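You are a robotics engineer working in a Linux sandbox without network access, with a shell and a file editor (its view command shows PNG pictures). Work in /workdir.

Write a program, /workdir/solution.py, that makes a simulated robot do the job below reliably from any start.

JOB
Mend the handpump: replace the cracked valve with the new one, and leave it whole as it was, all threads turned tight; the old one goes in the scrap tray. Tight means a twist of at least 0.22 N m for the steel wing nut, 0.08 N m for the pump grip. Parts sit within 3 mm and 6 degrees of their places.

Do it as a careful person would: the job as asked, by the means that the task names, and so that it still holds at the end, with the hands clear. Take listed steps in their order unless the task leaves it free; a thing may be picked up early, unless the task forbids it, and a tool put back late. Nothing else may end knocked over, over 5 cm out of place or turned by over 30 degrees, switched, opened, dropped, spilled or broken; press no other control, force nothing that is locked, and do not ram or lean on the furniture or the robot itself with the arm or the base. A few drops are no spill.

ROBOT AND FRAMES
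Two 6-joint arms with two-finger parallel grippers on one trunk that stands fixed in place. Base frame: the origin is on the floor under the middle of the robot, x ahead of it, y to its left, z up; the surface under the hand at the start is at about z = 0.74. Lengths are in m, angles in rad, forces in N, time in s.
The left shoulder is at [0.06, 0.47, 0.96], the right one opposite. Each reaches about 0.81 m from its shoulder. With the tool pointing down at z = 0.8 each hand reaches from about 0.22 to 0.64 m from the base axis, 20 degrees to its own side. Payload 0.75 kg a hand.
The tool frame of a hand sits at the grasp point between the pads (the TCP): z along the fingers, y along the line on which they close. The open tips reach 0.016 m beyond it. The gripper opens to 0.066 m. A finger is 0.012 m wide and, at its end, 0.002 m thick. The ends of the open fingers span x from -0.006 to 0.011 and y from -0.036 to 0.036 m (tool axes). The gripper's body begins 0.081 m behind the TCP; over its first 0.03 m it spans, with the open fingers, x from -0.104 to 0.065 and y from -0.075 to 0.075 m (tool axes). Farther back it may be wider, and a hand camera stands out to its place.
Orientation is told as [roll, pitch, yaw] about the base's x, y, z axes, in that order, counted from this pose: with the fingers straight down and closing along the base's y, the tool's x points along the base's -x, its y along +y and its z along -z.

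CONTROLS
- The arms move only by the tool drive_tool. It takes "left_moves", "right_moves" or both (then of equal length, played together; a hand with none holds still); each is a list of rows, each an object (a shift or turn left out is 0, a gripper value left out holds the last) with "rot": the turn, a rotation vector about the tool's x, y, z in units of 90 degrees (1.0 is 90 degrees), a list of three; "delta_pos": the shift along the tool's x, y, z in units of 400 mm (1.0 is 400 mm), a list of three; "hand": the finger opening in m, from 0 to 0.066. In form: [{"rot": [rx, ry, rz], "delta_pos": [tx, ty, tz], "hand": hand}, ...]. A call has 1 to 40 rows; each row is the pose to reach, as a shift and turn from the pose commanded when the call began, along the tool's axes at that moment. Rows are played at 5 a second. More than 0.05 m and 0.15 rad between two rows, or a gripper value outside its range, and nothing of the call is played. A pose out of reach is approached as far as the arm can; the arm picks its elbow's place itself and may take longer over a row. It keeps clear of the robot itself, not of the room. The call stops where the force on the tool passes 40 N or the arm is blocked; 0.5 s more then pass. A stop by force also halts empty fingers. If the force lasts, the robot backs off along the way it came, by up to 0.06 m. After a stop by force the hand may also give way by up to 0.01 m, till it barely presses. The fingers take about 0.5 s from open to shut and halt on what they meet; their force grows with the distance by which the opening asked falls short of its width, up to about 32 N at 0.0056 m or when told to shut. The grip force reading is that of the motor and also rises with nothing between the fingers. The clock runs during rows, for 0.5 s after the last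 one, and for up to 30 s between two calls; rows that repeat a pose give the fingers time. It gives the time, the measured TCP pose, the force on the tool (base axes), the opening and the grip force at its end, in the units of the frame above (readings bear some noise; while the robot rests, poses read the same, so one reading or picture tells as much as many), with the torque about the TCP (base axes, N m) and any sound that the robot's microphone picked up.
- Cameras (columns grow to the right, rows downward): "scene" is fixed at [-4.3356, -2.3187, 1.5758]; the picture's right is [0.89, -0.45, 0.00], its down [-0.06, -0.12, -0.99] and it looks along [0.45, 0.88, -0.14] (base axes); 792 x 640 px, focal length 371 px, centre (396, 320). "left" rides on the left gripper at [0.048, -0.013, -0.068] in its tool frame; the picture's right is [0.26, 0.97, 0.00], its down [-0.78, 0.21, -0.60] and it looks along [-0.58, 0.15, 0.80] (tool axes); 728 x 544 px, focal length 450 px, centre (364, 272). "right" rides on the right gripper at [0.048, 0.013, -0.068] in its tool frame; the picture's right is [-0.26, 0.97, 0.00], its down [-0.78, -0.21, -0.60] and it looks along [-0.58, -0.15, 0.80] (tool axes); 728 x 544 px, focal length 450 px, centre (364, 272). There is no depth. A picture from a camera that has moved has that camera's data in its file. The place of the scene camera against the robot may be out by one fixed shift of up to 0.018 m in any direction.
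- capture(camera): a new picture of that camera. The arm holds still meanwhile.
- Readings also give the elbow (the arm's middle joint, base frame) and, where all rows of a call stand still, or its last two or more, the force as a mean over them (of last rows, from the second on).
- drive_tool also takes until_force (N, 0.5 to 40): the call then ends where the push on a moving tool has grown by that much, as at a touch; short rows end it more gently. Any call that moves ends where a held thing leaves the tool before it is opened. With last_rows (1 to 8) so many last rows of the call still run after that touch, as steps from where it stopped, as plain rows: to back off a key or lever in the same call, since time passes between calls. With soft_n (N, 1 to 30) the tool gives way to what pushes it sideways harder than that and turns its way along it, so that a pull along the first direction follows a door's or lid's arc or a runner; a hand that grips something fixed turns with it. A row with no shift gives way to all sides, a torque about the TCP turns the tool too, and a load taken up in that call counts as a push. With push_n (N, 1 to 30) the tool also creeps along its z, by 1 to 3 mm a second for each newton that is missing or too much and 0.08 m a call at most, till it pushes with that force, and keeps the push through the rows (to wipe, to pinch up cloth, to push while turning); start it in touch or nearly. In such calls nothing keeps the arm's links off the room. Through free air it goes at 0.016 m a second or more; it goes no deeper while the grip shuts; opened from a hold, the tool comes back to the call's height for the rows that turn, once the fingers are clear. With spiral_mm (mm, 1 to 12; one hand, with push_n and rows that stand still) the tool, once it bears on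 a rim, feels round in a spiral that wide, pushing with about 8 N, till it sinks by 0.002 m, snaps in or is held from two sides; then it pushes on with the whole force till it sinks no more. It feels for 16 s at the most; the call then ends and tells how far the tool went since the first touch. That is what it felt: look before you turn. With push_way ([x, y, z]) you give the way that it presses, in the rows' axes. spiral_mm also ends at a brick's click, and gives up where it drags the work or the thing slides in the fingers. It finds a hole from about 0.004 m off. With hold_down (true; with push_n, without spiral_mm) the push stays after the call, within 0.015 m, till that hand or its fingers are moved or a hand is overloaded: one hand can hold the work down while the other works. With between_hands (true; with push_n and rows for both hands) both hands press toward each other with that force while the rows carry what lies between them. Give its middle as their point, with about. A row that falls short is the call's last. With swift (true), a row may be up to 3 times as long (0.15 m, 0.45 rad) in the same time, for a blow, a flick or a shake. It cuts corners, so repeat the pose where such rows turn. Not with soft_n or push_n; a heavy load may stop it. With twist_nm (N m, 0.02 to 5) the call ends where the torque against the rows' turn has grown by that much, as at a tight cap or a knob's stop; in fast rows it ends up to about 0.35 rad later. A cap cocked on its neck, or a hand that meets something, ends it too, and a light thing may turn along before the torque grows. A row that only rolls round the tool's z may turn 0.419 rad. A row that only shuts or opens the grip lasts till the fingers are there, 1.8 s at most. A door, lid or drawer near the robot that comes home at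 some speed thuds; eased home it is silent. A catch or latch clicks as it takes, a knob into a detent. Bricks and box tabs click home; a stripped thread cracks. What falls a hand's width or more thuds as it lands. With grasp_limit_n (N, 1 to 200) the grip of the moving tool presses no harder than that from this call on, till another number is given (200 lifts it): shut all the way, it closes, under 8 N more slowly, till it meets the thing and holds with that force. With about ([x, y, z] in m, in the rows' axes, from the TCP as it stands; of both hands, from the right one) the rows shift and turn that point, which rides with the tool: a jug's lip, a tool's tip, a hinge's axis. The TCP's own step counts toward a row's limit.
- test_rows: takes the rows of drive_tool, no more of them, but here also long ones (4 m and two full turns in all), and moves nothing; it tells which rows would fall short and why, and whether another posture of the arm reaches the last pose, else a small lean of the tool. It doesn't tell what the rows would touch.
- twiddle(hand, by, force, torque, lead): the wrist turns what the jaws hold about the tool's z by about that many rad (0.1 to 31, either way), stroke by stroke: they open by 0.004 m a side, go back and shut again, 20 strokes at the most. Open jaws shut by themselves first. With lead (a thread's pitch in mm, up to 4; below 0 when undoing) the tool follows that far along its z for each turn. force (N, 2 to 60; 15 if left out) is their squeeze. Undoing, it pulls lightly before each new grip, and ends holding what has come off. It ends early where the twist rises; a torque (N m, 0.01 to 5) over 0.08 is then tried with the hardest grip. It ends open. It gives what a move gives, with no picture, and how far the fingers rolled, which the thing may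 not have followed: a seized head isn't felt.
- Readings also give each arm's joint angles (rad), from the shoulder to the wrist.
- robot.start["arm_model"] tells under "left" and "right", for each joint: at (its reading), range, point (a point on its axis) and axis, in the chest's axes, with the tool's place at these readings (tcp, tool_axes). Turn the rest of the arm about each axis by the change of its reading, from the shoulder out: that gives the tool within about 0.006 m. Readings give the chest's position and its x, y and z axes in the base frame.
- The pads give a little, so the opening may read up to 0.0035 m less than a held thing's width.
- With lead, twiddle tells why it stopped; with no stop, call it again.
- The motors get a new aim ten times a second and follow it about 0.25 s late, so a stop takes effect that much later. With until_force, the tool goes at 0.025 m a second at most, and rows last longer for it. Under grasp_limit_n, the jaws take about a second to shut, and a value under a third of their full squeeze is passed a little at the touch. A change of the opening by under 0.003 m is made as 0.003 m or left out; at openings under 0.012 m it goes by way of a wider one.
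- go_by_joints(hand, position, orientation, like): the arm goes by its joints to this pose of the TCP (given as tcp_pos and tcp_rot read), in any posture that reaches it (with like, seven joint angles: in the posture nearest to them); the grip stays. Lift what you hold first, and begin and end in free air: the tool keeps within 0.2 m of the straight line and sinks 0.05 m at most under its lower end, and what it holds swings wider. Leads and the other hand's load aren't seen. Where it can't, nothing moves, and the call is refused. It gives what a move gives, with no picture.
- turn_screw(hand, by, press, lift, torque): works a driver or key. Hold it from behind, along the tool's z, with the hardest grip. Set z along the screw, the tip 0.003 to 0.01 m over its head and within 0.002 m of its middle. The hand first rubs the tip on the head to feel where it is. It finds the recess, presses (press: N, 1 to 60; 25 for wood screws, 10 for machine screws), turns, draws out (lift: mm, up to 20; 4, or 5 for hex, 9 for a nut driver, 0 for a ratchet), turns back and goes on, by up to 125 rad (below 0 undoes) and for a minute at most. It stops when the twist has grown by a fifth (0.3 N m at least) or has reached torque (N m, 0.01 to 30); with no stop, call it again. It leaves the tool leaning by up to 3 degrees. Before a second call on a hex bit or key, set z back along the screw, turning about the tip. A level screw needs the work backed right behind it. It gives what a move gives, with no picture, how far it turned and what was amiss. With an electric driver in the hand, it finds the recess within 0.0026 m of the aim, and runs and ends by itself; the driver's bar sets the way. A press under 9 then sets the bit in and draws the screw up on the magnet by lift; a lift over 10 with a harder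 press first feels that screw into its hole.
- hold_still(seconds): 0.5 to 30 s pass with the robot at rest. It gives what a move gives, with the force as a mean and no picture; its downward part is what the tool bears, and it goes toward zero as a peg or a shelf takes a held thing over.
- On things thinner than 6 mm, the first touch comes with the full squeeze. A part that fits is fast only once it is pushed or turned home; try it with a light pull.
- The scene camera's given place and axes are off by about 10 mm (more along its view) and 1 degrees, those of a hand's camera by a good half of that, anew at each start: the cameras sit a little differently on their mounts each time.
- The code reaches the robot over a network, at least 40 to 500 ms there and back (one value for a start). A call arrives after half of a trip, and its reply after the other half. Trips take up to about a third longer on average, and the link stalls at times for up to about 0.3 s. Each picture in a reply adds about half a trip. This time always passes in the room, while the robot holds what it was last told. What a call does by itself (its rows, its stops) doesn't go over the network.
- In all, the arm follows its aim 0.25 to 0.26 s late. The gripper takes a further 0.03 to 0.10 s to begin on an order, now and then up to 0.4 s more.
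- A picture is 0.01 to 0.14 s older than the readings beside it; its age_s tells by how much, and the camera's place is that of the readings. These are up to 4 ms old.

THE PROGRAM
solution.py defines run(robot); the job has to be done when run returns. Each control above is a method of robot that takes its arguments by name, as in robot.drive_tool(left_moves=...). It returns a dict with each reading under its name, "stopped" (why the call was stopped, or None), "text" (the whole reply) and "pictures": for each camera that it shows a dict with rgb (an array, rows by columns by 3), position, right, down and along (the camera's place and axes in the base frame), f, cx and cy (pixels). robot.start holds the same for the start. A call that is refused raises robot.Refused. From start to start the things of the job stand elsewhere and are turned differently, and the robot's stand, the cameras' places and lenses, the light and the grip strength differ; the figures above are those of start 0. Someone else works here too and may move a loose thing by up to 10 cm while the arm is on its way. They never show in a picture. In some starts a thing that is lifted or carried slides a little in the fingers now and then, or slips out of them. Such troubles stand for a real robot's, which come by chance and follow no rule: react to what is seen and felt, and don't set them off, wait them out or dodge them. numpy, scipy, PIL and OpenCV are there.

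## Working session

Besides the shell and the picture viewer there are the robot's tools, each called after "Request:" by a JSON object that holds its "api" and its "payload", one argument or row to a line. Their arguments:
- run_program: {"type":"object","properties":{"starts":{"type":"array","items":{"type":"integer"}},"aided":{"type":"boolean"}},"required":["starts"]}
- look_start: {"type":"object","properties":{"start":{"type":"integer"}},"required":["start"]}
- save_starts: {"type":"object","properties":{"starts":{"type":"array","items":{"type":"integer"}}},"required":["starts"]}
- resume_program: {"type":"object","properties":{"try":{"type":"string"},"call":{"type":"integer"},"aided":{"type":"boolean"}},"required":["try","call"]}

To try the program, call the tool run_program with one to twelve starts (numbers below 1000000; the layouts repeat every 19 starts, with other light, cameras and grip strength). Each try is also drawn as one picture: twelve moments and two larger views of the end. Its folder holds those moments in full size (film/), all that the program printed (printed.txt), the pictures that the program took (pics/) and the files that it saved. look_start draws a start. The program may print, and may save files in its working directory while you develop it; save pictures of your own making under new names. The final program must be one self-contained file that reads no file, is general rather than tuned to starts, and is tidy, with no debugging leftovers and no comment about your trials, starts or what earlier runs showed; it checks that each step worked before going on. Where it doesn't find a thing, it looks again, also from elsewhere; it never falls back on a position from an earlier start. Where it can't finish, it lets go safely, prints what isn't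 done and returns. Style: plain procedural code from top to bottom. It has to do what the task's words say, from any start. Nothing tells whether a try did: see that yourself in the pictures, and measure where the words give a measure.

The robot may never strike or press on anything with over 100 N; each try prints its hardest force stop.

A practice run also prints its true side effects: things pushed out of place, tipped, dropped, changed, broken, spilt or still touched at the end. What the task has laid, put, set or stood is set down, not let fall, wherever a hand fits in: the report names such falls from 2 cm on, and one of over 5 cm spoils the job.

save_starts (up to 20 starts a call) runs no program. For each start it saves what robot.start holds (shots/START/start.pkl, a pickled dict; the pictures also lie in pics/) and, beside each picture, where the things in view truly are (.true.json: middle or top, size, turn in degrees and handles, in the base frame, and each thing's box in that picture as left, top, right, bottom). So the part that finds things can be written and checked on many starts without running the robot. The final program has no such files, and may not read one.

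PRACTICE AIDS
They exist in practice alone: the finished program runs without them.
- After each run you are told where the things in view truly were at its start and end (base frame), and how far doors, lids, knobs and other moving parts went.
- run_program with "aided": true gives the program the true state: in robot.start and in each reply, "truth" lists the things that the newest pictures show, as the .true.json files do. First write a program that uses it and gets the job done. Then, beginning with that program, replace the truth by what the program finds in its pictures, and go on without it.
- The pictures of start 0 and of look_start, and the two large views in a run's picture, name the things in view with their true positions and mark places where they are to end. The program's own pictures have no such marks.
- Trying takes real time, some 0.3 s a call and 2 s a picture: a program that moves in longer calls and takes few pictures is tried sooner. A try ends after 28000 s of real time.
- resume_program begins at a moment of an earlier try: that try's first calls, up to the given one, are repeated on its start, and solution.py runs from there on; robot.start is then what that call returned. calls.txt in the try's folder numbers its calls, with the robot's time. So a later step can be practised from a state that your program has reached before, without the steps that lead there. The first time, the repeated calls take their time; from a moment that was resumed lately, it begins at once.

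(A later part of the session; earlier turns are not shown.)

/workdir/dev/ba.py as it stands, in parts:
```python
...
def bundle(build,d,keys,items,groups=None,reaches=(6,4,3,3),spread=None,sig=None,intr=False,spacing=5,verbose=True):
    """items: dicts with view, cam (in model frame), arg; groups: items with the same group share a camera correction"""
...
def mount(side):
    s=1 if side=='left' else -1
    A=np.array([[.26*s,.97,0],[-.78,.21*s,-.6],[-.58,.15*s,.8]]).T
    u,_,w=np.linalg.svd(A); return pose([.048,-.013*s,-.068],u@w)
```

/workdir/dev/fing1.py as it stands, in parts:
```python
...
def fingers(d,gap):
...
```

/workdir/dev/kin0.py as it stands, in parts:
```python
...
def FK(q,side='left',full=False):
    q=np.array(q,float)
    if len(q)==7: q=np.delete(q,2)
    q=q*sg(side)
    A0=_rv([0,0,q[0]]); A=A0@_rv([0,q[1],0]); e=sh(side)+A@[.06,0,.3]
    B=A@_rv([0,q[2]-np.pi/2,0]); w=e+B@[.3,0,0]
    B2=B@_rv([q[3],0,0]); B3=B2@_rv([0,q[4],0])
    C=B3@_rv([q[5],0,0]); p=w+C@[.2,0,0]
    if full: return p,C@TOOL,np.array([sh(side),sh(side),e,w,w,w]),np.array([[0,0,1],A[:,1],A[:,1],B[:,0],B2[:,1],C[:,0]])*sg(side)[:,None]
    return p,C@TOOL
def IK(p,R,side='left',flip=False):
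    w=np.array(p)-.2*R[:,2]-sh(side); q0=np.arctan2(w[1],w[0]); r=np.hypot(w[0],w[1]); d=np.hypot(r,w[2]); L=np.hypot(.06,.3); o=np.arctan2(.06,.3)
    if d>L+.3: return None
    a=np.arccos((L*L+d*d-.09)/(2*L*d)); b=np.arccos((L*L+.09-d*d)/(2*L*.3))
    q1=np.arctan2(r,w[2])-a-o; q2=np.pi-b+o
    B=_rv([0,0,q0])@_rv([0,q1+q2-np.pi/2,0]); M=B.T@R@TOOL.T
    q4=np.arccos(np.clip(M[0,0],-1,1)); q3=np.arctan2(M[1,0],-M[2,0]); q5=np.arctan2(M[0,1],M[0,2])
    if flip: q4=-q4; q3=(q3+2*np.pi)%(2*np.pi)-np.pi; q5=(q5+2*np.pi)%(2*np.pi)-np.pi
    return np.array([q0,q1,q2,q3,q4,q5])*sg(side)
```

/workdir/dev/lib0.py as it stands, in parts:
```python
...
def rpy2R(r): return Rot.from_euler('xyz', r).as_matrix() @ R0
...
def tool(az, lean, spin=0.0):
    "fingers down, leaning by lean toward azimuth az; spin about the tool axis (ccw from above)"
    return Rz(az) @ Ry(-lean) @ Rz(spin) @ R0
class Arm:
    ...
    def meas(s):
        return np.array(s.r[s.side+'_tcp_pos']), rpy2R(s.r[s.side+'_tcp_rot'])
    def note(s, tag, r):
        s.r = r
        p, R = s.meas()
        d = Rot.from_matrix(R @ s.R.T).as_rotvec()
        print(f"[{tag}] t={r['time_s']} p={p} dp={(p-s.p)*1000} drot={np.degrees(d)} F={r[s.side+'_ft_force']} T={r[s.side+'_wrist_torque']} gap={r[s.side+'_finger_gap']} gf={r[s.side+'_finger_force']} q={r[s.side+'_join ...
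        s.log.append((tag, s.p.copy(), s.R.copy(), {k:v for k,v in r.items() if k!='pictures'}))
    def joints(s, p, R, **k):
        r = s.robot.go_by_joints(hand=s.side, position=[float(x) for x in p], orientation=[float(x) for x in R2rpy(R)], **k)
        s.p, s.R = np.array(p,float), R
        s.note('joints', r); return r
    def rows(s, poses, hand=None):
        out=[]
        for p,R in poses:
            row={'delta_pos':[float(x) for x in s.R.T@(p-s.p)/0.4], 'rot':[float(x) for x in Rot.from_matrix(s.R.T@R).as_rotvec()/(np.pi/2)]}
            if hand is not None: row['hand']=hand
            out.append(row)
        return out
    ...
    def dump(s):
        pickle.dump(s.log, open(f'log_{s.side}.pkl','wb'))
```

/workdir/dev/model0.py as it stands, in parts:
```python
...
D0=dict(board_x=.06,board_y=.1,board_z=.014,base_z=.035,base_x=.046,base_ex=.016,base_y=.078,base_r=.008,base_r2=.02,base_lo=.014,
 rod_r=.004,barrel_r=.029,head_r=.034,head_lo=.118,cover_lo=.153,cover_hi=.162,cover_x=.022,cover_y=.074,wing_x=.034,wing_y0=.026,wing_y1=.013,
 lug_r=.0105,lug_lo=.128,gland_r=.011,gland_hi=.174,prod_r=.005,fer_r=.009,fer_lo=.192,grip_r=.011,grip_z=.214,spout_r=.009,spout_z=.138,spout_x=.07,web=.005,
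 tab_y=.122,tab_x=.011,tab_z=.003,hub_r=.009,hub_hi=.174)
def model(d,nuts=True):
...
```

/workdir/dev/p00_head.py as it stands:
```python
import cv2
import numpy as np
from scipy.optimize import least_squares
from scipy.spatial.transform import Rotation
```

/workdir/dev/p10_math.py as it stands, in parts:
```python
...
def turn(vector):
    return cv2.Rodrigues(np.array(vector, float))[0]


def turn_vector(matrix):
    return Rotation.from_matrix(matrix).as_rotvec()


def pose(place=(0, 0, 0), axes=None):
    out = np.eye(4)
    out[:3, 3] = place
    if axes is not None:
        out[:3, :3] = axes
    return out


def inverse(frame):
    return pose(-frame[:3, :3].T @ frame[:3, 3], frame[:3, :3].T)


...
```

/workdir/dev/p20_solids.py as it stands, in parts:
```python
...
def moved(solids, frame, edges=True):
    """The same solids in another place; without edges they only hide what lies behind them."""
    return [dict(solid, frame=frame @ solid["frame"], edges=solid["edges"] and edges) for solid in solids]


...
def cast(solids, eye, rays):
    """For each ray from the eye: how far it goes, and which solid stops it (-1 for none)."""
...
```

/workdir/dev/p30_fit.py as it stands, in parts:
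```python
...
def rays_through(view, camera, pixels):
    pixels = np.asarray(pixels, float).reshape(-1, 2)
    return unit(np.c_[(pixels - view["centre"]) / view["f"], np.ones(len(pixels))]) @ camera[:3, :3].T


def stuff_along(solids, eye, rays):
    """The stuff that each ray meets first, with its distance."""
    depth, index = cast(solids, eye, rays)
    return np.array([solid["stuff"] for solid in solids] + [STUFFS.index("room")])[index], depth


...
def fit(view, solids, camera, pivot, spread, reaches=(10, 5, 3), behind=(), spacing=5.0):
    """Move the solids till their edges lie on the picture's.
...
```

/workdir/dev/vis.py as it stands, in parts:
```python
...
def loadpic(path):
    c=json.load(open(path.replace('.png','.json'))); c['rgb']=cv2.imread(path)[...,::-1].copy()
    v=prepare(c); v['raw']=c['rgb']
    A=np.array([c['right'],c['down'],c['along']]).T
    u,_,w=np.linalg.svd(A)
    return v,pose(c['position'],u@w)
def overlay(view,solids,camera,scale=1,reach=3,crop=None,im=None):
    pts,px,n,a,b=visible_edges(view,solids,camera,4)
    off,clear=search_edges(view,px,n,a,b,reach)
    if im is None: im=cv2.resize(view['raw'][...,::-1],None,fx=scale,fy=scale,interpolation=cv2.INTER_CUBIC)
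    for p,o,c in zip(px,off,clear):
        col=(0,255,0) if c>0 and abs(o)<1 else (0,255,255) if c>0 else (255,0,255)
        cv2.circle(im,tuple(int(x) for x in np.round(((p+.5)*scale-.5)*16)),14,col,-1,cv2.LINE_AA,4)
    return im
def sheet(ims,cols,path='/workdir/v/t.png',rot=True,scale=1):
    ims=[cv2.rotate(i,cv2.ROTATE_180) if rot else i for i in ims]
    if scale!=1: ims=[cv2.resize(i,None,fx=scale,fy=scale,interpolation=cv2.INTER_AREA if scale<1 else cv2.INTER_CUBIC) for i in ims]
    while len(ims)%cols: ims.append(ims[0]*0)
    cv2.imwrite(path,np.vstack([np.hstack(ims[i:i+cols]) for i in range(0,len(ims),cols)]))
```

View /workdir/v/t.png

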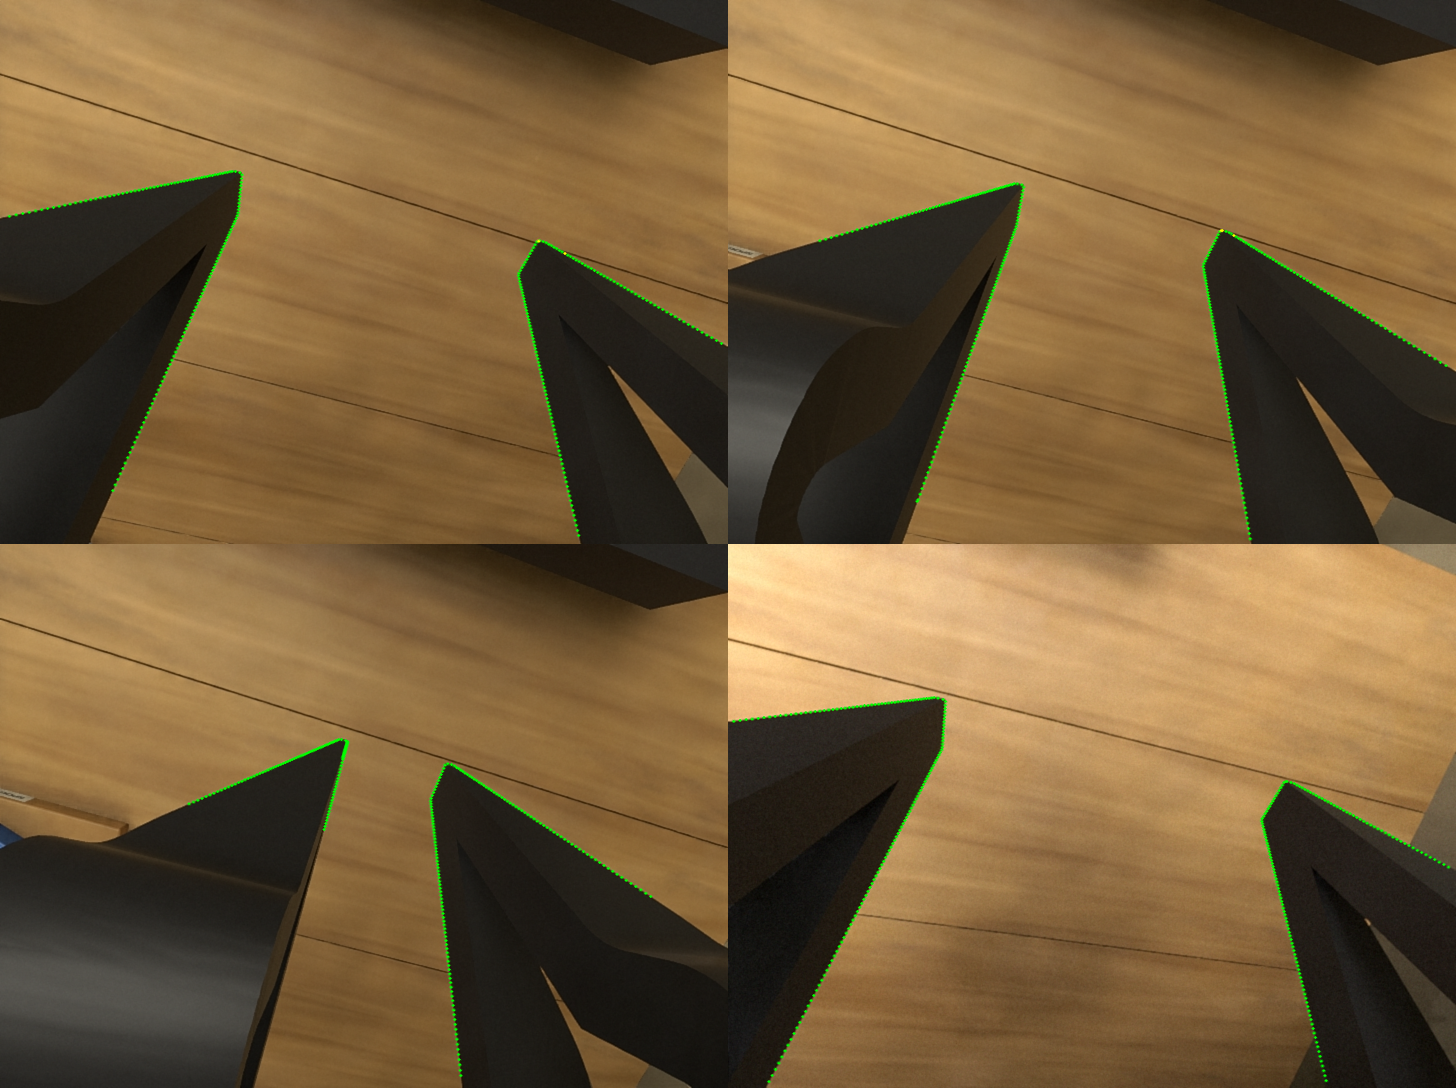

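```bash
cd /workdir/dev; cat > pump1.py <<'EOF'
from ba import *
from fing1 import fingers
from model0 import model,D0
import glob,pickle
F=dict(tip=.0165,front=.008,back=-.0019,inner=0.,outer=.0017,sf=.199,sb=.36,si=.10,so=.448)
def coarse(v,S,c,behind):
    k=8; m=12
    us,vs=np.meshgrid((np.arange(-m,91+m)+.5)*k,(np.arange(-m,68+m)+.5)*k)
    rays=rays_through(v,c,np.c_[us.ravel(),vs.ravel()])
    st=stuff_along(S,c[:3,3],rays)[0].reshape(us.shape)
    free=(cast(behind,c[:3,3],rays)[1]<0).reshape(us.shape)[m:-m,m:-m]
    blue=cv2.resize((v['tint'][...,0]>.08).astype('f4'),(91,68),interpolation=cv2.INTER_AREA)
    sc=cv2.matchTemplate((st==0).astype('f4'),((2*blue-1)*free).astype('f4'),cv2.TM_CCORR)
    j,i=np.unravel_index(sc.argmax(),sc.shape)
    r=rays_through(v,c,[v['centre'],v['centre']+(np.array([i,j])-m)*k])
    return pose(c[:3,3],turn(np.cross(r[0],r[1]))@c[:3,:3])
if __name__=='__main__':
    D=dict(D0,spout_x=.058,board_z=.015,base_x=.044,base_y=.077)
    items=[]
    for s,Y in ((2,.2),(4,.3),(6,.15)):
        fs=sorted(glob.glob(f'/workdir/runs/004_start{s}/pics/*_left.png'))[1:]
        log=pickle.load(open(f'/workdir/runs/004_start{s}/log_left.pkl','rb'))
        snaps=[i for i,l in enumerate(log) if l[0].startswith('snap')]
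        its=[]
        c=mount('left')
        for f,gap in zip(fs,(.066,.044,.022)):
            v,_=loadpic(f)
            if gap==.066:
                m,share,count,_=fit(v,fingers(F,gap),c,c[:3,3],[.01]*3+[.005]*3,reaches=(50,25,10,5)); c=inverse(m)@c
            its.append(dict(view=v,cam=c.copy(),arg=gap))
        bundle(fingers,F,[],its,[0,0,0],reaches=(4,3),spread=[.01]*3+[.005]*3,verbose=False); M=its[0]['cam']
        print(s,(M-mount('left'))[:3,3]*1000,np.degrees(turn_vector(M[:3,:3]@mount('left')[:3,:3].T)))
        for f,i in list(zip(fs,snaps))[5:]:
            v,c0=loadpic(f); c=pose(-np.array([.49,Y,.74]))@c0; S=model(D)
            fg=lambda c:moved(fingers(F,.066),c@inverse(M),edges=False)
            c=coarse(v,S,c,fg(c))
            m,share,count,cov=fit(v,S,c,c[:3,3],[.1]*3+[.02]*3,reaches=(24,16,8,4,3),behind=fg(c)); c=inverse(m)@c
            print(f'{share:.2f}',end=' ')
            if share>.5: items.append(dict(view=v,cam=c,arg=fg(c),start=s,Y=Y,M=M,file=f,log=log[i-1],prev=log[i-3]))
        print()
    def build(d,fg): return model(d)+fg
    keys=[k for k in D if k not in('base_lo','cover_y','hub_hi')]
    bundle(build,D,keys,items,reaches=(5,3,3),intr=True,spacing=8)
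    pickle.dump((D,[{k:v for k,v in it.items() if k not in('view','arg')} for it in items]),open('pump1.pkl','wb'))
    sheet([overlay(i['view'],build(D,i['arg']),i['cam']) for i in [items[k] for k in (3,36,40,60)]],2)
EOF
time python3 pump1.py
```

```text
2 [ 3.5097 -5.7967 -1.046 ] [-0.2812  0.0629  0.5868]
0.82 0.83 0.78 0.81 0.74 0.69 0.79 0.83 0.71 0.80 0.78 0.73 0.78 0.74 0.77 0.85 0.72 0.71 0.80 0.80 0.85 0.78 
4 [-3.9383 -2.475   8.5058] [0.1818 0.3794 0.3461]
0.78 0.72 0.80 0.78 0.78 0.81 0.74 0.80 0.85 0.83 0.85 0.77 0.81 0.78 0.76 0.74 0.73 0.70 0.75 0.72 0.80 0.74 
6 [ 0.8425 -3.8349 -3.074 ] [ 0.1053  0.5527 -0.0345]
0.84 0.79 0.73 0.80 0.77 0.82 0.78 0.75 0.88 0.79 0.80 0.75 0.81 0.85 0.75 0.73 0.77 0.83 0.75 0.78 0.78 0.73 
5 n 24031 median 0.325 in1 0.842 intr [ 0.0049 -0.0001  0.0001  0.0284]
3 n 23390 median 0.319 in1 0.846 intr [0.0046 0.0008 0.0017 0.0223]
3 n 23442 median 0.302 in1 0.853 intr [0.0053 0.0008 0.0025 0.0235]
board_x=0.05976(0.09), board_y=0.09912(0.07), board_z=0.01530(0.11), base_z=0.03391(0.11), base_x=0.04694(0.10), base_ex=0.01508(0.08), base_y=0.07736(0.06), base_r=0.00985(0.34), base_r2=0.04420(1.17), rod_r=0.00363(0.02), barrel_r=0.02914(0.02), head_r=0.03372(0.04), head_lo=0.11693(0.12), cover_lo=0.15243(0.13), cover_hi=0.16127(0.12), cover_x=0.02181(0.05), wing_x=0.03370(0.13), wing_y0=0.02594(0.22), wing_y1=0.01299(0.29), lug_r=0.01081(0.05), lug_lo=0.12822(0.12), gland_r=0.01069(0.04), gland_hi=0.17317(0.15), prod_r=0.00470(0.06), fer_r=0.00865(0.05), fer_lo=0.19136(0.13), grip_r=0.01080(0.02), grip_z=0.21356(0.13), spout_r=0.00875(0.03), spout_z=0.13817(0.17), spout_x=0.05928(0.36), web=0.00516(0.14), tab_y=0.12128(0.10), tab_x=0.01062(0.10), tab_z=0.00359(0.17), hub_r=0.00870(0.05)
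real	3m43.093s
user	3m48.778s
sys	0m1.456s
```

View /workdir/v/t.png

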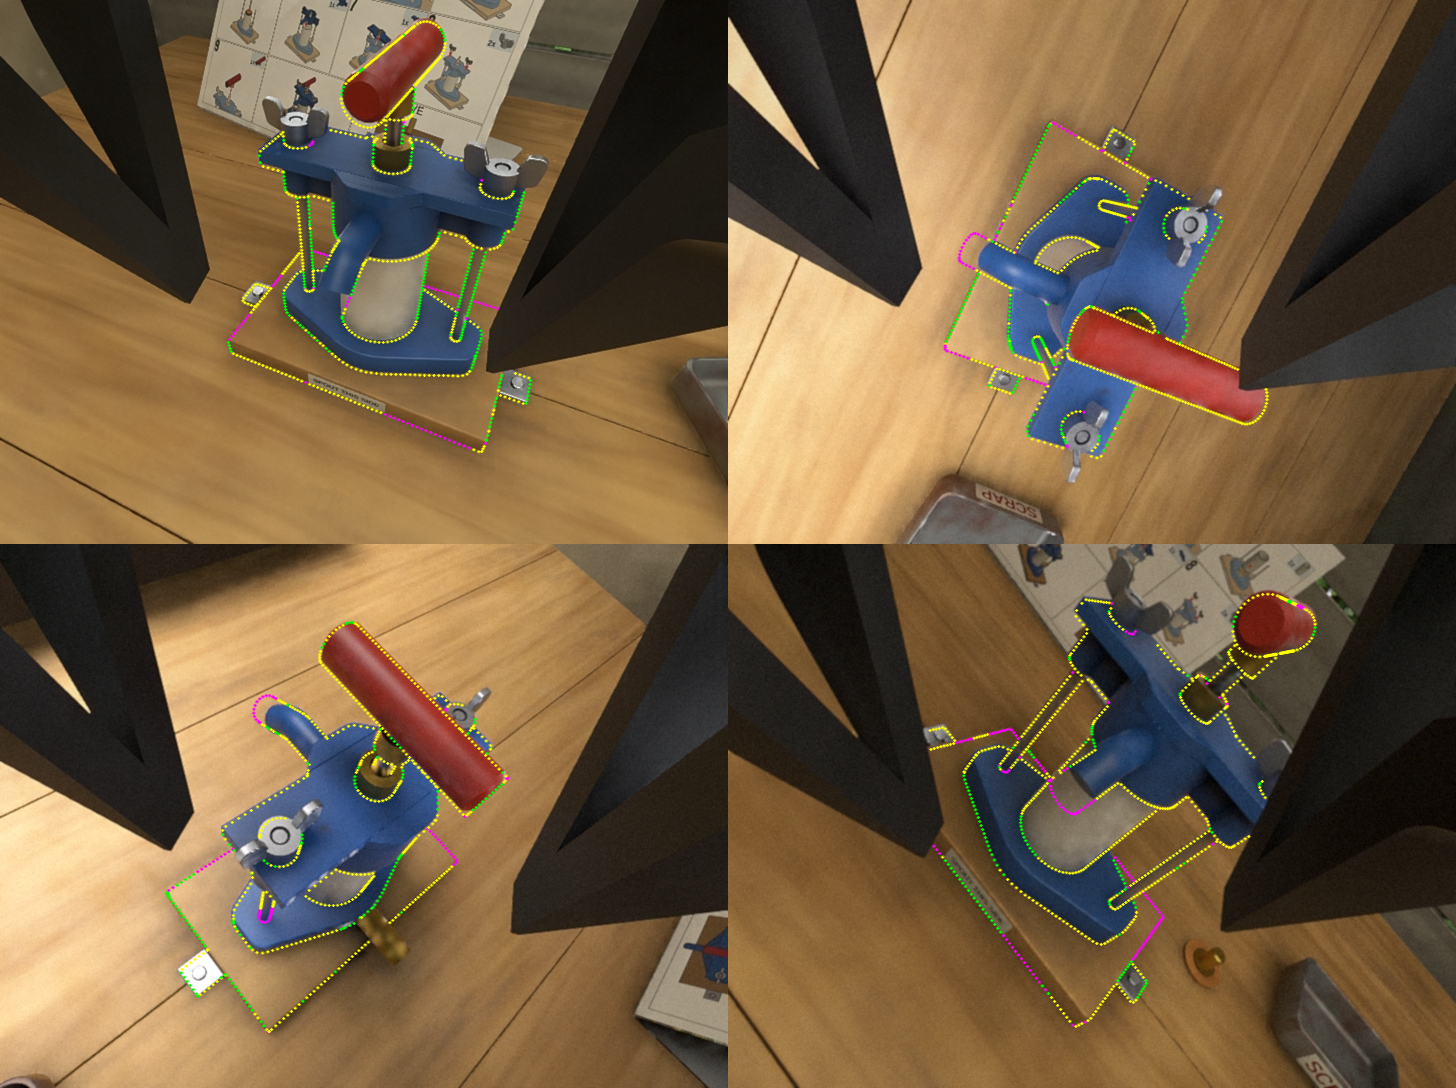

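```bash
cd /workdir/dev; sed -i 's/drum((-g.spout_x,0,g.spout_z),(-.087,0,g.spout_z-.014),g.spout_r,.blue.)/drum((-g.spout_x,0,g.spout_z),(-g.tip_x,0,g.tip_z),g.spout_r,"blue")/; s/drum((-.044,0,g.grip_z),(.044,0,g.grip_z),g.grip_r,.red.)/drum((-g.grip_l,0,g.grip_z),(g.grip_l,0,g.grip_z),g.grip_r,"red")/' model0.py
sed -i 's/ tab_y=.122/ tip_x=.074,tip_z=.127,grip_l=.043,tab_y=.122/' model0.py
cat > pump2.py <<'EOF'
from pump1 import *
D,items=pickle.load(open('pump1.pkl','rb'))
D.update(base_z=.035,head_lo=.118,cover_lo=.153,cover_hi=.162,gland_hi=.174,fer_lo=.192,grip_z=.214,tip_x=.074,tip_z=.127,grip_l=.043,board_z=.016,base_r2=.04)
fg=lambda it:moved(fingers(F,.066),it['cam']@inverse(it['M']),edges=False)
for it in items:
    it['view']=loadpic(it['file'])[0]
    m,share,count,cov=fit(it['view'],model(D),it['cam'],it['cam'][:3,3],[.1]*3+[.02]*3,reaches=(6,3),behind=fg(it)); it['cam']=inverse(m)@it['cam']; it['arg']=fg(it)
def build(d,fg): return model(d)+fg
keys='board_x board_y board_z base_x base_ex base_y base_r base_r2 rod_r lug_lo spout_x spout_z tip_x tip_z grip_l tab_y tab_z'.split()
bundle(build,D,keys,items[::2],reaches=(5,3,3),spacing=8)
bundle(build,D,[],items,reaches=(3,3))
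pickle.dump((D,[{k:v for k,v in it.items() if k not in('view','arg')} for it in items]),open('pump2.pkl','wb'))
for s in (2,4,6): bundle(build,D,[],[dict(i) for i in items if i['start']==s],reaches=(3,),intr=True)
EOF
time python3 pump2.py
cat > kerr.py <<'EOF'
from vis import *
from kin0 import *
import pickle
D,items=pickle.load(open('pump2.pkl','rb'))
for s in (2,4,6):
    its=[i for i in items if i['start']==s]
    print('start',s)
    for it in its:
        T=pose([.49,it['Y'],.74])@it['cam']@inverse(it['M'])
        q=np.delete(it['log'][3]['left_joint angles'],2); qp=np.delete(it['prev'][3]['left_joint angles'],2)
        qt=IK(T[:3,3],T[:3,:3])
        if s!=6: print(np.round(q,2),np.round(np.degrees(qt-q),2),np.sign(q-qp).astype(int))
EOF
python3 kerr.py
```

```text
5 n 12420 median 0.293 in1 0.866 intr 
3 n 12326 median 0.273 in1 0.88 intr 
3 n 12328 median 0.274 in1 0.882 intr 
board_x=0.05918(0.06), board_y=0.09917(0.06), board_z=0.01620(0.09), base_x=0.04686(0.14), base_ex=0.01493(0.10), base_y=0.07731(0.07), base_r=0.00903(0.47), base_r2=0.04535(1.44), rod_r=0.00366(0.03), lug_lo=0.12911(0.04), spout_x=0.06197(0.22), spout_z=0.13901(0.14), tip_x=0.07402(0.12), tip_z=0.12716(0.14), grip_l=0.04234(0.10), tab_y=0.12131(0.08), tab_z=0.00466(0.11)
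3 n 38162 median 0.27 in1 0.879 intr 
3 n 38189 median 0.271 in1 0.88 intr 

3 n 12724 median 0.238 in1 0.888 intr [ 0.0035  0.0047  0.0065 -0.0149]

3 n 12532 median 0.276 in1 0.875 intr [ 0.0028  0.0006  0.0012 -0.0051]

3 n 12920 median 0.288 in1 0.881 intr [ 0.0073  0.0072  0.0102 -0.015 ]

start 2
real	1m17.459s
user	1m16.957s
sys	0m1.129s
Traceback (most recent call last):
  File "/workdir/dev/kerr.py", line 10, in <module>
    q=np.delete(it['log'][3]['left_joint angles'],2); qp=np.delete(it['prev'][3]['left_joint angles'],2)
                                                                   ~~~~~~~~~~~~~^^^^^^^^^^^^^^^^^^^^^
KeyError: 'left_joint angles'
```

```bash
cd /workdir/dev; cat > kerr.py <<'EOF'
from vis import *
from kin0 import *
import pickle
D,items=pickle.load(open('pump2.pkl','rb'))
for s in (2,4,6):
    its=[i for i in items if i['start']==s]
    print('start',s); qp=np.zeros(6)
    for it in its:
        T=pose([.49,it['Y'],.74])@it['cam']@inverse(it['M'])
        q=np.delete(it['log'][3]['left_joint angles'],2)
        qt=IK(T[:3,3],T[:3,:3]); qc=IK(it['log'][1],it['log'][2])
        if s==4: print(np.round(q,2),np.round(np.degrees(qt-q),2),np.round(np.degrees(q-qc),2),np.sign(q-qp).astype(int))
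        qp=q
EOF
python3 kerr.py
```

```text
start 2
start 4
[ 0.94  0.05  1.91 -0.37  1.17  1.3 ] [ 1.75  0.75 -0.62 -4.94  0.88  4.21] [-0.7   0.3   0.75  0.55  0.18 -0.93] [ 1  1  1 -1  1  1]
[ 1.26  0.28  2.25 -1.24  1.02  2.57] [ 1.34  0.73 -0.78 -4.64  0.89  3.5 ] [-0.15  0.25  0.07  0.35 -0.29 -0.05] [ 1  1  1 -1 -1  1]
[ 0.77 -0.12  2.16 -0.34  0.93  0.8 ] [ 1.82  0.79 -0.6  -5.1   0.84  4.5 ] [ 0.37  1.09  0.93  0.06 -0.19  0.36] [-1 -1 -1  1 -1 -1]
[0.5  0.04 1.56 0.03 1.65 0.33] [ 2.01  0.49 -0.66 -4.84  0.82  4.55] [ 0.25  0.28  1.25 -0.16 -0.32  0.01] [-1  1 -1  1  1 -1]
[ 1.07 -0.14  2.44 -0.95  0.75  1.85] [ 1.46  0.89 -0.63 -4.78  0.81  3.81] [-0.39  0.88  0.03  0.51  0.09 -0.65] [ 1 -1  1 -1 -1  1]
[ 1.09  0.18  1.79 -0.56  1.23  1.78] [ 1.63  1.01 -0.89 -5.01  1.06  4.14] [-0.38  0.6   0.9   0.14 -0.33  0.09] [ 1  1 -1  1  1 -1]
[ 0.75  0.03  2.11 -0.35  0.87  1.06] [ 1.82  0.68 -0.72 -4.95  1.05  4.36] [ 0.41  1.4   0.16 -0.01 -0.24  0.25] [-1 -1  1  1 -1 -1]
[ 0.63 -0.1   2.07 -0.1   1.01  0.71] [ 1.85  0.69 -0.62 -4.98  0.89  4.45] [ 0.5   1.39  0.89 -0.33 -0.27  0.63] [-1 -1 -1  1  1 -1]
[ 0.27 -0.43  2.35  0.19  0.88 -0.21] [ 2.48  0.6  -0.17 -5.24  0.34  5.07] [ 0.57  0.99 -0.16 -0.52  0.24  0.7 ] [-1 -1  1  1 -1 -1]
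[ 0.22 -0.39  2.29  0.17  0.97 -0.5 ] [ 2.43  0.57 -0.3  -5.23  0.48  5.07] [ 0.48  0.01  1.05 -0.05 -0.09  0.21] [-1  1 -1 -1  1 -1]
[ 0.48 -0.36  2.27 -0.07  0.92  0.15] [ 2.14  0.7  -0.44 -5.18  0.65  4.73] [-0.26  0.3   0.95  0.28  0.22 -0.29] [ 1  1 -1 -1 -1  1]
[ 0.93 -0.16  2.46 -0.92  0.62  1.52] [ 1.61  0.85 -0.72 -4.67  1.03  3.93] [-0.3   0.32 -0.2   1.06  0.11 -1.13] [ 1  1  1 -1 -1  1]
[ 0.39 -0.34  2.24  0.4   0.83  0.71] [ 2.31  0.63 -0.41 -5.19  0.17  4.78] [ 0.44  0.91  0.76 -0.69  0.44  0.85] [-1 -1 -1  1  1 -1]
[ 0.35 -0.35  2.27  0.72  0.45  1.5 ] [ 2.38  0.52 -0.29 -5.97 -0.14  5.32] [ 0.56  0.92  0.22 -0.14  0.06 -0.47] [-1 -1  1  1 -1  1]
[ 0.04 -0.34  2.25  1.03  0.74  1.1 ] [ 2.51  0.25 -0.16 -4.92 -0.28  4.48] [ 0.65  0.38  0.88 -0.43 -0.32  0.46] [-1  1 -1  1  1 -1]
[ 0.65  0.01  1.7  -0.16  0.92  2.29] [ 1.95  0.69 -0.64 -5.24  0.82  4.4 ] [-0.31  0.42  1.13  0.1  -0.27 -0.18] [ 1  1 -1 -1  1  1]
[ 0.23  0.68  0.68 -0.14  1.93 -2.13] [ 1.87  1.86 -3.41 -5.06  2.63  3.91] [ 0.34  0.82  0.46 -0.05  0.02  0.27] [-1  1 -1  1  1 -1]
[0.62 0.31 1.25 0.06 1.51 1.53] [ 1.98  0.88 -1.12 -5.09  1.17  4.25] [-0.37  1.4   0.89  0.14 -0.65 -0.31] [ 1 -1  1  1 -1  1]
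[ 0.55  0.44  1.11 -0.12  1.37  2.65] [ 1.83  1.16 -1.94 -4.92  1.76  4.15] [ 0.3   0.55  1.05  0.41 -0.14 -0.36] [-1  1 -1 -1 -1  1]
[0.61 0.46 0.97 0.04 1.65 1.83] [ 1.87  1.02 -1.67 -5.01  1.37  4.19] [-0.32  0.83  0.61  0.27  0.07  0.14] [ 1  1 -1  1  1 -1]
[ 0.38  0.22  1.42  0.05  1.7  -0.04] [ 2.    0.7  -0.98 -4.75  1.2   4.44] [ 0.31  1.85 -0.17  0.02  0.06  0.57] [-1 -1  1  1  1 -1]
[ 0.48  0.52  0.92 -0.07  1.5   2.65] [ 1.92  1.47 -2.39 -5.18  2.    4.25] [-0.36  0.9   0.51  0.34  0.28 -0.43] [ 1  1 -1 -1 -1  1]
start 6
```

```bash
cd /workdir/dev; cat > kerr2.py <<'EOF'
from vis import *
from kin0 import *
import pickle,sys
exec(open('lib0.py').read().split('class Arm')[0])
D,items=pickle.load(open('pump2.pkl','rb'))
def grav(q):
    p,R,P,A=FK(q,full=True)
    ms=[(.8,(P[1]+P[2])/2+ (P[2]-P[1])*.2,1),(.7,P[2]+(P[3]-P[2])*.6,2),(.9,P[3]+R[:,2]*.09-R[:,0]*.02,5)]
    t=np.zeros(6)
    for m,c,j in ms:
        for k in range(j+1): t[k]+=A[k]@np.cross(c-P[k],[0,0,-9.81*m])
    return t
for name,use in (('offsets',[0]),('off+base',[0,1]),('off+base+comp',[0,1,3]),('off+base+comp+back',[0,1,3,4]),('off+base+tool+comp',[0,1,2,3]),('+gain',[0,1,2,3,5]),('+back',[0,1,2,3,4]),('all',[0,1,2,3,4,5,6])):
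  for s in (2,4,6):
    its=[i for i in items if i['start']==s]; data=[]; qp=None
    for it in its:
        T=pose([.49,it['Y'],.74])@it['cam']@inverse(it['M']); r=it['log'][3]
        q=IK(r['left_tcp_pos'],rpy2R(r['left_tcp_rot']))
        data.append((q,T,grav(q),np.sign(q-qp) if qp is not None else 0*q)); qp=q
    def res(x):
        X=np.zeros((7,6)); X[use]=x.reshape(-1,6); out=[]
        for q,T,g,sg_ in data:
            p,R=FK(q+X[0]+X[3]*g+X[4]*sg_+X[5]*(q-[.6,0,1.8,0,1,1])+X[6]*np.sin(2*q))
            P=pose(X[1,3:]*.1,turn(X[1,:3]*.1))@pose(p,R)@pose(X[2,3:]*.1,turn(X[2,:3]*.1))
            out.append(np.r_[(T-P)[:3,3]*1000,turn_vector(T[:3,:3]@P[:3,:3].T)*200])
        return np.r_[np.ravel(out),x/.05*.3]
    o=least_squares(res,np.zeros(6*len(use)))
    r=o.fun[:-len(o.x)].reshape(-1,6)
    print(name,s,'mm',r[:,:3].std(0).round(2),'deg',np.degrees(r[:,3:].std(0)/200).round(2))
    if name in('off+base+comp+back','off+base+tool+comp'):
        for u,x in zip(use,o.x.reshape(-1,6)): print('    ',u,(np.degrees(x) if u not in(1,2) else np.r_[np.degrees(x[:3]*.1),x[3:]*100]).round(2))
EOF
time python3 kerr2.py
```

```text
offsets 2 mm [0.82 0.39 0.38] deg [0.15 0.3  0.11]
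offsets 4 mm [0.97 0.97 1.26] deg [0.11 0.16 0.09]
offsets 6 mm [0.92 1.94 0.98] deg [0.22 0.23 0.1 ]
off+base 2 mm [0.22 0.24 0.24] deg [0.05 0.08 0.07]
off+base 4 mm [0.45 0.27 0.24] deg [0.07 0.1  0.08]
off+base 6 mm [0.34 0.25 0.41] deg [0.07 0.09 0.08]
off+base+comp 2 mm [0.22 0.23 0.23] deg [0.05 0.08 0.06]
off+base+comp 4 mm [0.42 0.23 0.24] deg [0.07 0.11 0.08]
off+base+comp 6 mm [0.32 0.23 0.34] deg [0.08 0.09 0.07]
off+base+comp+back 2 mm [0.2  0.22 0.22] deg [0.05 0.08 0.06]
     0 [-1.03 -0.14  0.42  3.62  0.65  2.31]
     1 [-0.4  -0.01 -0.07  2.82 -2.52  3.23]
     3 [-0.   -0.   -0.04  0.05  0.08 -0.37]
     4 [ 0.    0.01  0.02  0.02  0.01 -0.01]
off+base+comp+back 4 mm [0.37 0.21 0.24] deg [0.07 0.1  0.07]
     0 [ 1.3  -0.03  0.29 -4.64  0.71  3.87]
     1 [ 0.19 -0.28 -0.18  6.17 -0.77 -2.27]
     3 [ 0.    0.01 -0.02  0.26  0.18 -0.16]
     4 [0.03 0.   0.01 0.03 0.02 0.03]
off+base+comp+back 6 mm [0.3  0.23 0.33] deg [0.08 0.09 0.07]
     0 [-0.61  0.34 -0.08  2.4  -2.26  3.15]
     1 [-0.63 -0.04  0.15 -6.41 -8.34  5.15]
     3 [-0.   -0.03  0.01  0.01  0.04 -0.71]
     4 [-0.01  0.    0.01 -0.    0.01 -0.03]
off+base+tool+comp 2 mm [0.22 0.22 0.22] deg [0.05 0.07 0.06]
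     0 [-1.   -0.35  0.44  3.64  0.69  2.33]
     1 [-0.31  0.02 -0.08  3.26 -1.17  1.77]
     2 [ 0.04  0.05 -0.02  0.29 -0.15 -0.76]
     3 [-0.    0.01 -0.02 -0.06 -0.04 -0.27]
off+base+tool+comp 4 mm [0.3  0.15 0.17] deg [0.05 0.09 0.07]
     0 [ 1.33 -0.05 -0.01 -4.63  0.79  3.81]
     1 [ 0.29 -0.15 -0.13  4.4   1.01 -3.5 ]
     2 [ 0.07  0.06 -0.04  0.64  0.07 -0.67]
     3 [-0.    0.    0.02 -0.02 -0.13  0.03]
off+base+tool+comp 6 mm [0.31 0.22 0.28] deg [0.07 0.08 0.06]
     0 [-0.63  0.23 -0.2   2.42 -2.24  3.14]
     1 [-0.49 -0.03  0.15 -6.13 -6.17  3.82]
     2 [ 0.11  0.03 -0.03  0.46 -0.1  -0.61]
     3 [ 0.   -0.02  0.04 -0.08 -0.07 -0.86]
+gain 2 mm [0.2  0.2  0.21] deg [0.05 0.07 0.06]
+gain 4 mm [0.27 0.14 0.18] deg [0.05 0.08 0.07]
+gain 6 mm [0.27 0.2  0.25] deg [0.07 0.08 0.05]
+back 2 mm [0.21 0.22 0.21] deg [0.04 0.07 0.06]
+back 4 mm [0.3  0.15 0.17] deg [0.05 0.09 0.07]
+back 6 mm [0.27 0.24 0.28] deg [0.07 0.08 0.06]
all 2 mm [0.19 0.18 0.2 ] deg [0.04 0.07 0.06]
all 4 mm [0.23 0.15 0.16] deg [0.05 0.08 0.07]
all 6 mm [0.26 0.2  0.25] deg [0.06 0.07 0.06]
real	0m39.994s
user	0m41.107s
sys	0m0.134s
```

```bash
cd /workdir/dev; sed -i 's/\[\.06,0,\.3\]/[.05955,0,.3]/; s/np.hypot(.06,.3); o=np.arctan2(.06,.3)/np.hypot(.05955,.3); o=np.arctan2(.05955,.3)/' kin0.py
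sed -i 's/        print(f"\[{tag}\]/        0 and print(f"[{tag}]/' lib0.py
cat > e3.py <<'EOF'
def run(robot):
    L=Arm(robot,'left'); Rr=Arm(robot,'right')
    Rr.joints([0.3,-0.47,1.1],tool(0,0))
    out=[]
    def goq(q,hold=1,tag='',n=1):
        q0=IK(L.p,L.R); poses=[FK(q0+(q-q0)*(i+1)/n) for i in range(n)]+[FK(q)]*hold
        r=robot.drive_tool(left_moves=L.rows(poses)); L.p,L.R=poses[-1]; L.r=r
        out.append((tag,q.copy(),IK(*L.meas()),r['time_s'],r['left_ft_force'],r['left_wrist_torque'],r['left_joint angles']))
    for k,(p,R) in enumerate([([0.45,0.1,1.03],tool(-0.7,0.3)),([0.36,0.3,0.9],tool(-0.1,1.2))]):
        L.joints(p,R); q=IK(L.p,L.R)
        for s,n in ((1,8),(-1,14),(1,12)):
            for i in range(n):
                q=q+s*np.radians(.15); goq(q,tag=f'step{k}',hold=0)
        for i in range(3): goq(q,hold=5,tag=f'rest{k}')
        for i in range(3):
            for s in (-1,1):
                q=q+s*np.radians(3); goq(q,hold=1,n=(1,3,8)[i],tag=f'big{k}')
        for i in range(2):
            L.joints(*FK(q+np.radians(.1*i))); r=L.r
            out.append(('gbj',q+np.radians(.1*i),IK(*L.meas()),r['time_s'],r['left_ft_force'],r['left_wrist_torque'],r['left_joint angles']))
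    pickle.dump(out,open('out.pkl','wb'))
EOF
cat lib0.py kin0.py e3.py > ../solution.py
```

```text
(no output)
```

Request:
{"api": "run_program", "payload": {
  "starts": [0,1]
}}

```text
start 0: the program crashed; ended at 40 s after 40 calls; force stops 0; side effects: none; picture: runs/005_start0/film.png
truly, at the start (base frame, m): new valve middle [0.357, -0.06, 0.751], turned -46.0 degrees; pump barrel middle [0.49, 0.1, 0.82], turned -90.0 degrees; pump cover middle [0.49, 0.1, 0.903], turned -90.0 degrees; steel wing nut middle [0.49, 0.04, 0.913], turned -90.0 degrees; scrap top [0.63, -0.2, 0.744], turned -90.0 degrees
truly, at the end (base frame, m): pump barrel middle [0.49, 0.1, 0.82], turned -90.0 degrees
Traceback (most recent call last):
  File "solution.py", line 97, in run
    q=q+s*np.radians(3); goq(q,hold=1,n=(1,3,8)[i],tag=f'big{k}')
                         ~~~^^^^^^^^^^^^^^^^^^^^^^^^^^^^^^^^^^^^^
  File "solution.py", line 87, in goq
    r=robot.drive_tool(left_moves=L.rows(poses)); L.p,L.R=poses[-1]; L.r=r
Refused: row 1 steps farther than a row can; nothing moved

start 1: the program crashed; ended at 41 s after 40 calls; force stops 0; side effects: none; picture: runs/005_start1/film.png
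truly, at the start (base frame, m): new valve middle [0.37, 0.133, 0.751], turned -93.0 degrees; pump barrel middle [0.49, 0.1, 0.82], turned -90.0 degrees; pump plunger middle [0.49, 0.1, 0.875], turned -90.0 degrees; spout head middle [0.467, 0.1, 0.875], turned -90.0 degrees; pump cover middle [0.49, 0.1, 0.903], turned -90.0 degrees; steel wing nut middle [0.49, 0.16, 0.913], turned -90.0 degrees; steel wing nut middle [0.49, 0.04, 0.913], turned -90.0 degrees; pump grip middle [0.49, 0.1, 0.948], turned -90.0 degrees; scrap top [0.507, -0.151, 0.744], turned 131.0 degrees; scrap tray middle [0.507, -0.151, 0.755], turned 131.0 degrees
truly, at the end (base frame, m): new valve middle [0.37, 0.133, 0.751], turned -93.0 degrees; pump barrel middle [0.49, 0.1, 0.82], turned -90.0 degrees; pump plunger middle [0.49, 0.1, 0.875], turned -90.0 degrees; spout head middle [0.467, 0.1, 0.875], turned -90.0 degrees; pump cover middle [0.49, 0.1, 0.903], turned -90.0 degrees; steel wing nut middle [0.49, 0.16, 0.913], turned -90.0 degrees; steel wing nut middle [0.49, 0.04, 0.913], turned -90.0 degrees; pump grip middle [0.49, 0.1, 0.948], turned -90.0 degrees; scrap tray middle [0.507, -0.151, 0.755], turned 131.0 degrees
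Traceback (most recent call last):
  File "solution.py", line 97, in run
    q=q+s*np.radians(3); goq(q,hold=1,n=(1,3,8)[i],tag=f'big{k}')
                         ~~~^^^^^^^^^^^^^^^^^^^^^^^^^^^^^^^^^^^^^
  File "solution.py", line 87, in goq
    r=robot.drive_tool(left_moves=L.rows(poses)); L.p,L.R=poses[-1]; L.r=r
Refused: row 1 steps farther than a row can; nothing moved
```

```bash
cd /workdir/dev; python3 - <<'EOF'
import pickle,numpy as np
np.set_printoptions(precision=2, suppress=True, linewidth=170)
o=pickle.load(open('../runs/005_start0/out.pkl','rb'))
q0=o[0][1]
for t,qc,q,tm,F,T,_ in o[:45]: print(t,tm,np.degrees(qc-q0)[0].round(2),np.degrees(q-q0),np.degrees(q-qc),F)
for s in (0,1):
  o=pickle.load(open(f'../runs/005_start{s}/out.pkl','rb'))
  for k in (0,45):
    e=np.degrees([x[2]-x[1] for x in o[k:k+45]])
    print(s,k,'up',e[7],'down',e[21],'up',e[33],'mid',(e[21]+e[33])/2,'band',(e[21]-e[33])/2)
EOF
```

```text
Traceback (most recent call last):
  File "<stdin>", line 3, in <module>
FileNotFoundError: [Errno 2] No such file or directory: '../runs/005_start0/out.pkl'
```

```bash
cd /workdir/dev; sed -i 's/n=(1,3,8)\[i\]/n=(2,4,10)[i]/' e3.py; cat lib0.py kin0.py e3.py > ../solution.py
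```

```text
(no output)
```

Request:
{"api": "run_program", "payload": {
  "starts": [0,4],
  "aided": true
}}

```text
start 0: the program ran to its end; ended at 105 s after 93 calls; force stops 0; side effects: none; picture: runs/006_start0/film.png
truly, at the start (base frame, m): new valve middle [0.357, -0.06, 0.751], turned -46.0 degrees; pump barrel middle [0.49, 0.1, 0.82], turned -90.0 degrees; pump cover middle [0.49, 0.1, 0.903], turned -90.0 degrees; steel wing nut middle [0.49, 0.04, 0.913], turned -90.0 degrees; scrap top [0.63, -0.2, 0.744], turned -90.0 degrees
truly, at the end (base frame, m): pump barrel middle [0.49, 0.1, 0.82], turned -90.0 degrees

start 4: the program ran to its end; ended at 106 s after 93 calls; force stops 0; side effects: none; picture: runs/006_start4/film.png
truly, at the start (base frame, m): new valve middle [0.296, 0.049, 0.751], turned 68.0 degrees; pump barrel middle [0.49, 0.3, 0.82], turned -90.0 degrees; spout head middle [0.467, 0.3, 0.875], turned -90.0 degrees; pump cover middle [0.49, 0.3, 0.903], turned -90.0 degrees; steel wing nut middle [0.49, 0.36, 0.913], turned -90.0 degrees; steel wing nut middle [0.49, 0.24, 0.913], turned -90.0 degrees; pump grip middle [0.49, 0.3, 0.948], turned -90.0 degrees
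truly, at the end (base frame, m): new valve middle [0.296, 0.049, 0.751], turned 68.0 degrees; pump barrel middle [0.49, 0.3, 0.82], turned -90.0 degrees; spout head middle [0.467, 0.3, 0.875], turned -90.0 degrees; pump cover middle [0.49, 0.3, 0.903], turned -90.0 degrees; steel wing nut middle [0.49, 0.36, 0.913], turned -90.0 degrees; steel wing nut middle [0.49, 0.24, 0.913], turned -90.0 degrees; pump grip middle [0.49, 0.3, 0.948], turned -90.0 degrees; scrap tray middle [0.534, 0.034, 0.755], turned 171.0 degrees; crusher crank middle [0.539, -0.512, 0.773], turned -2.0 degrees
```

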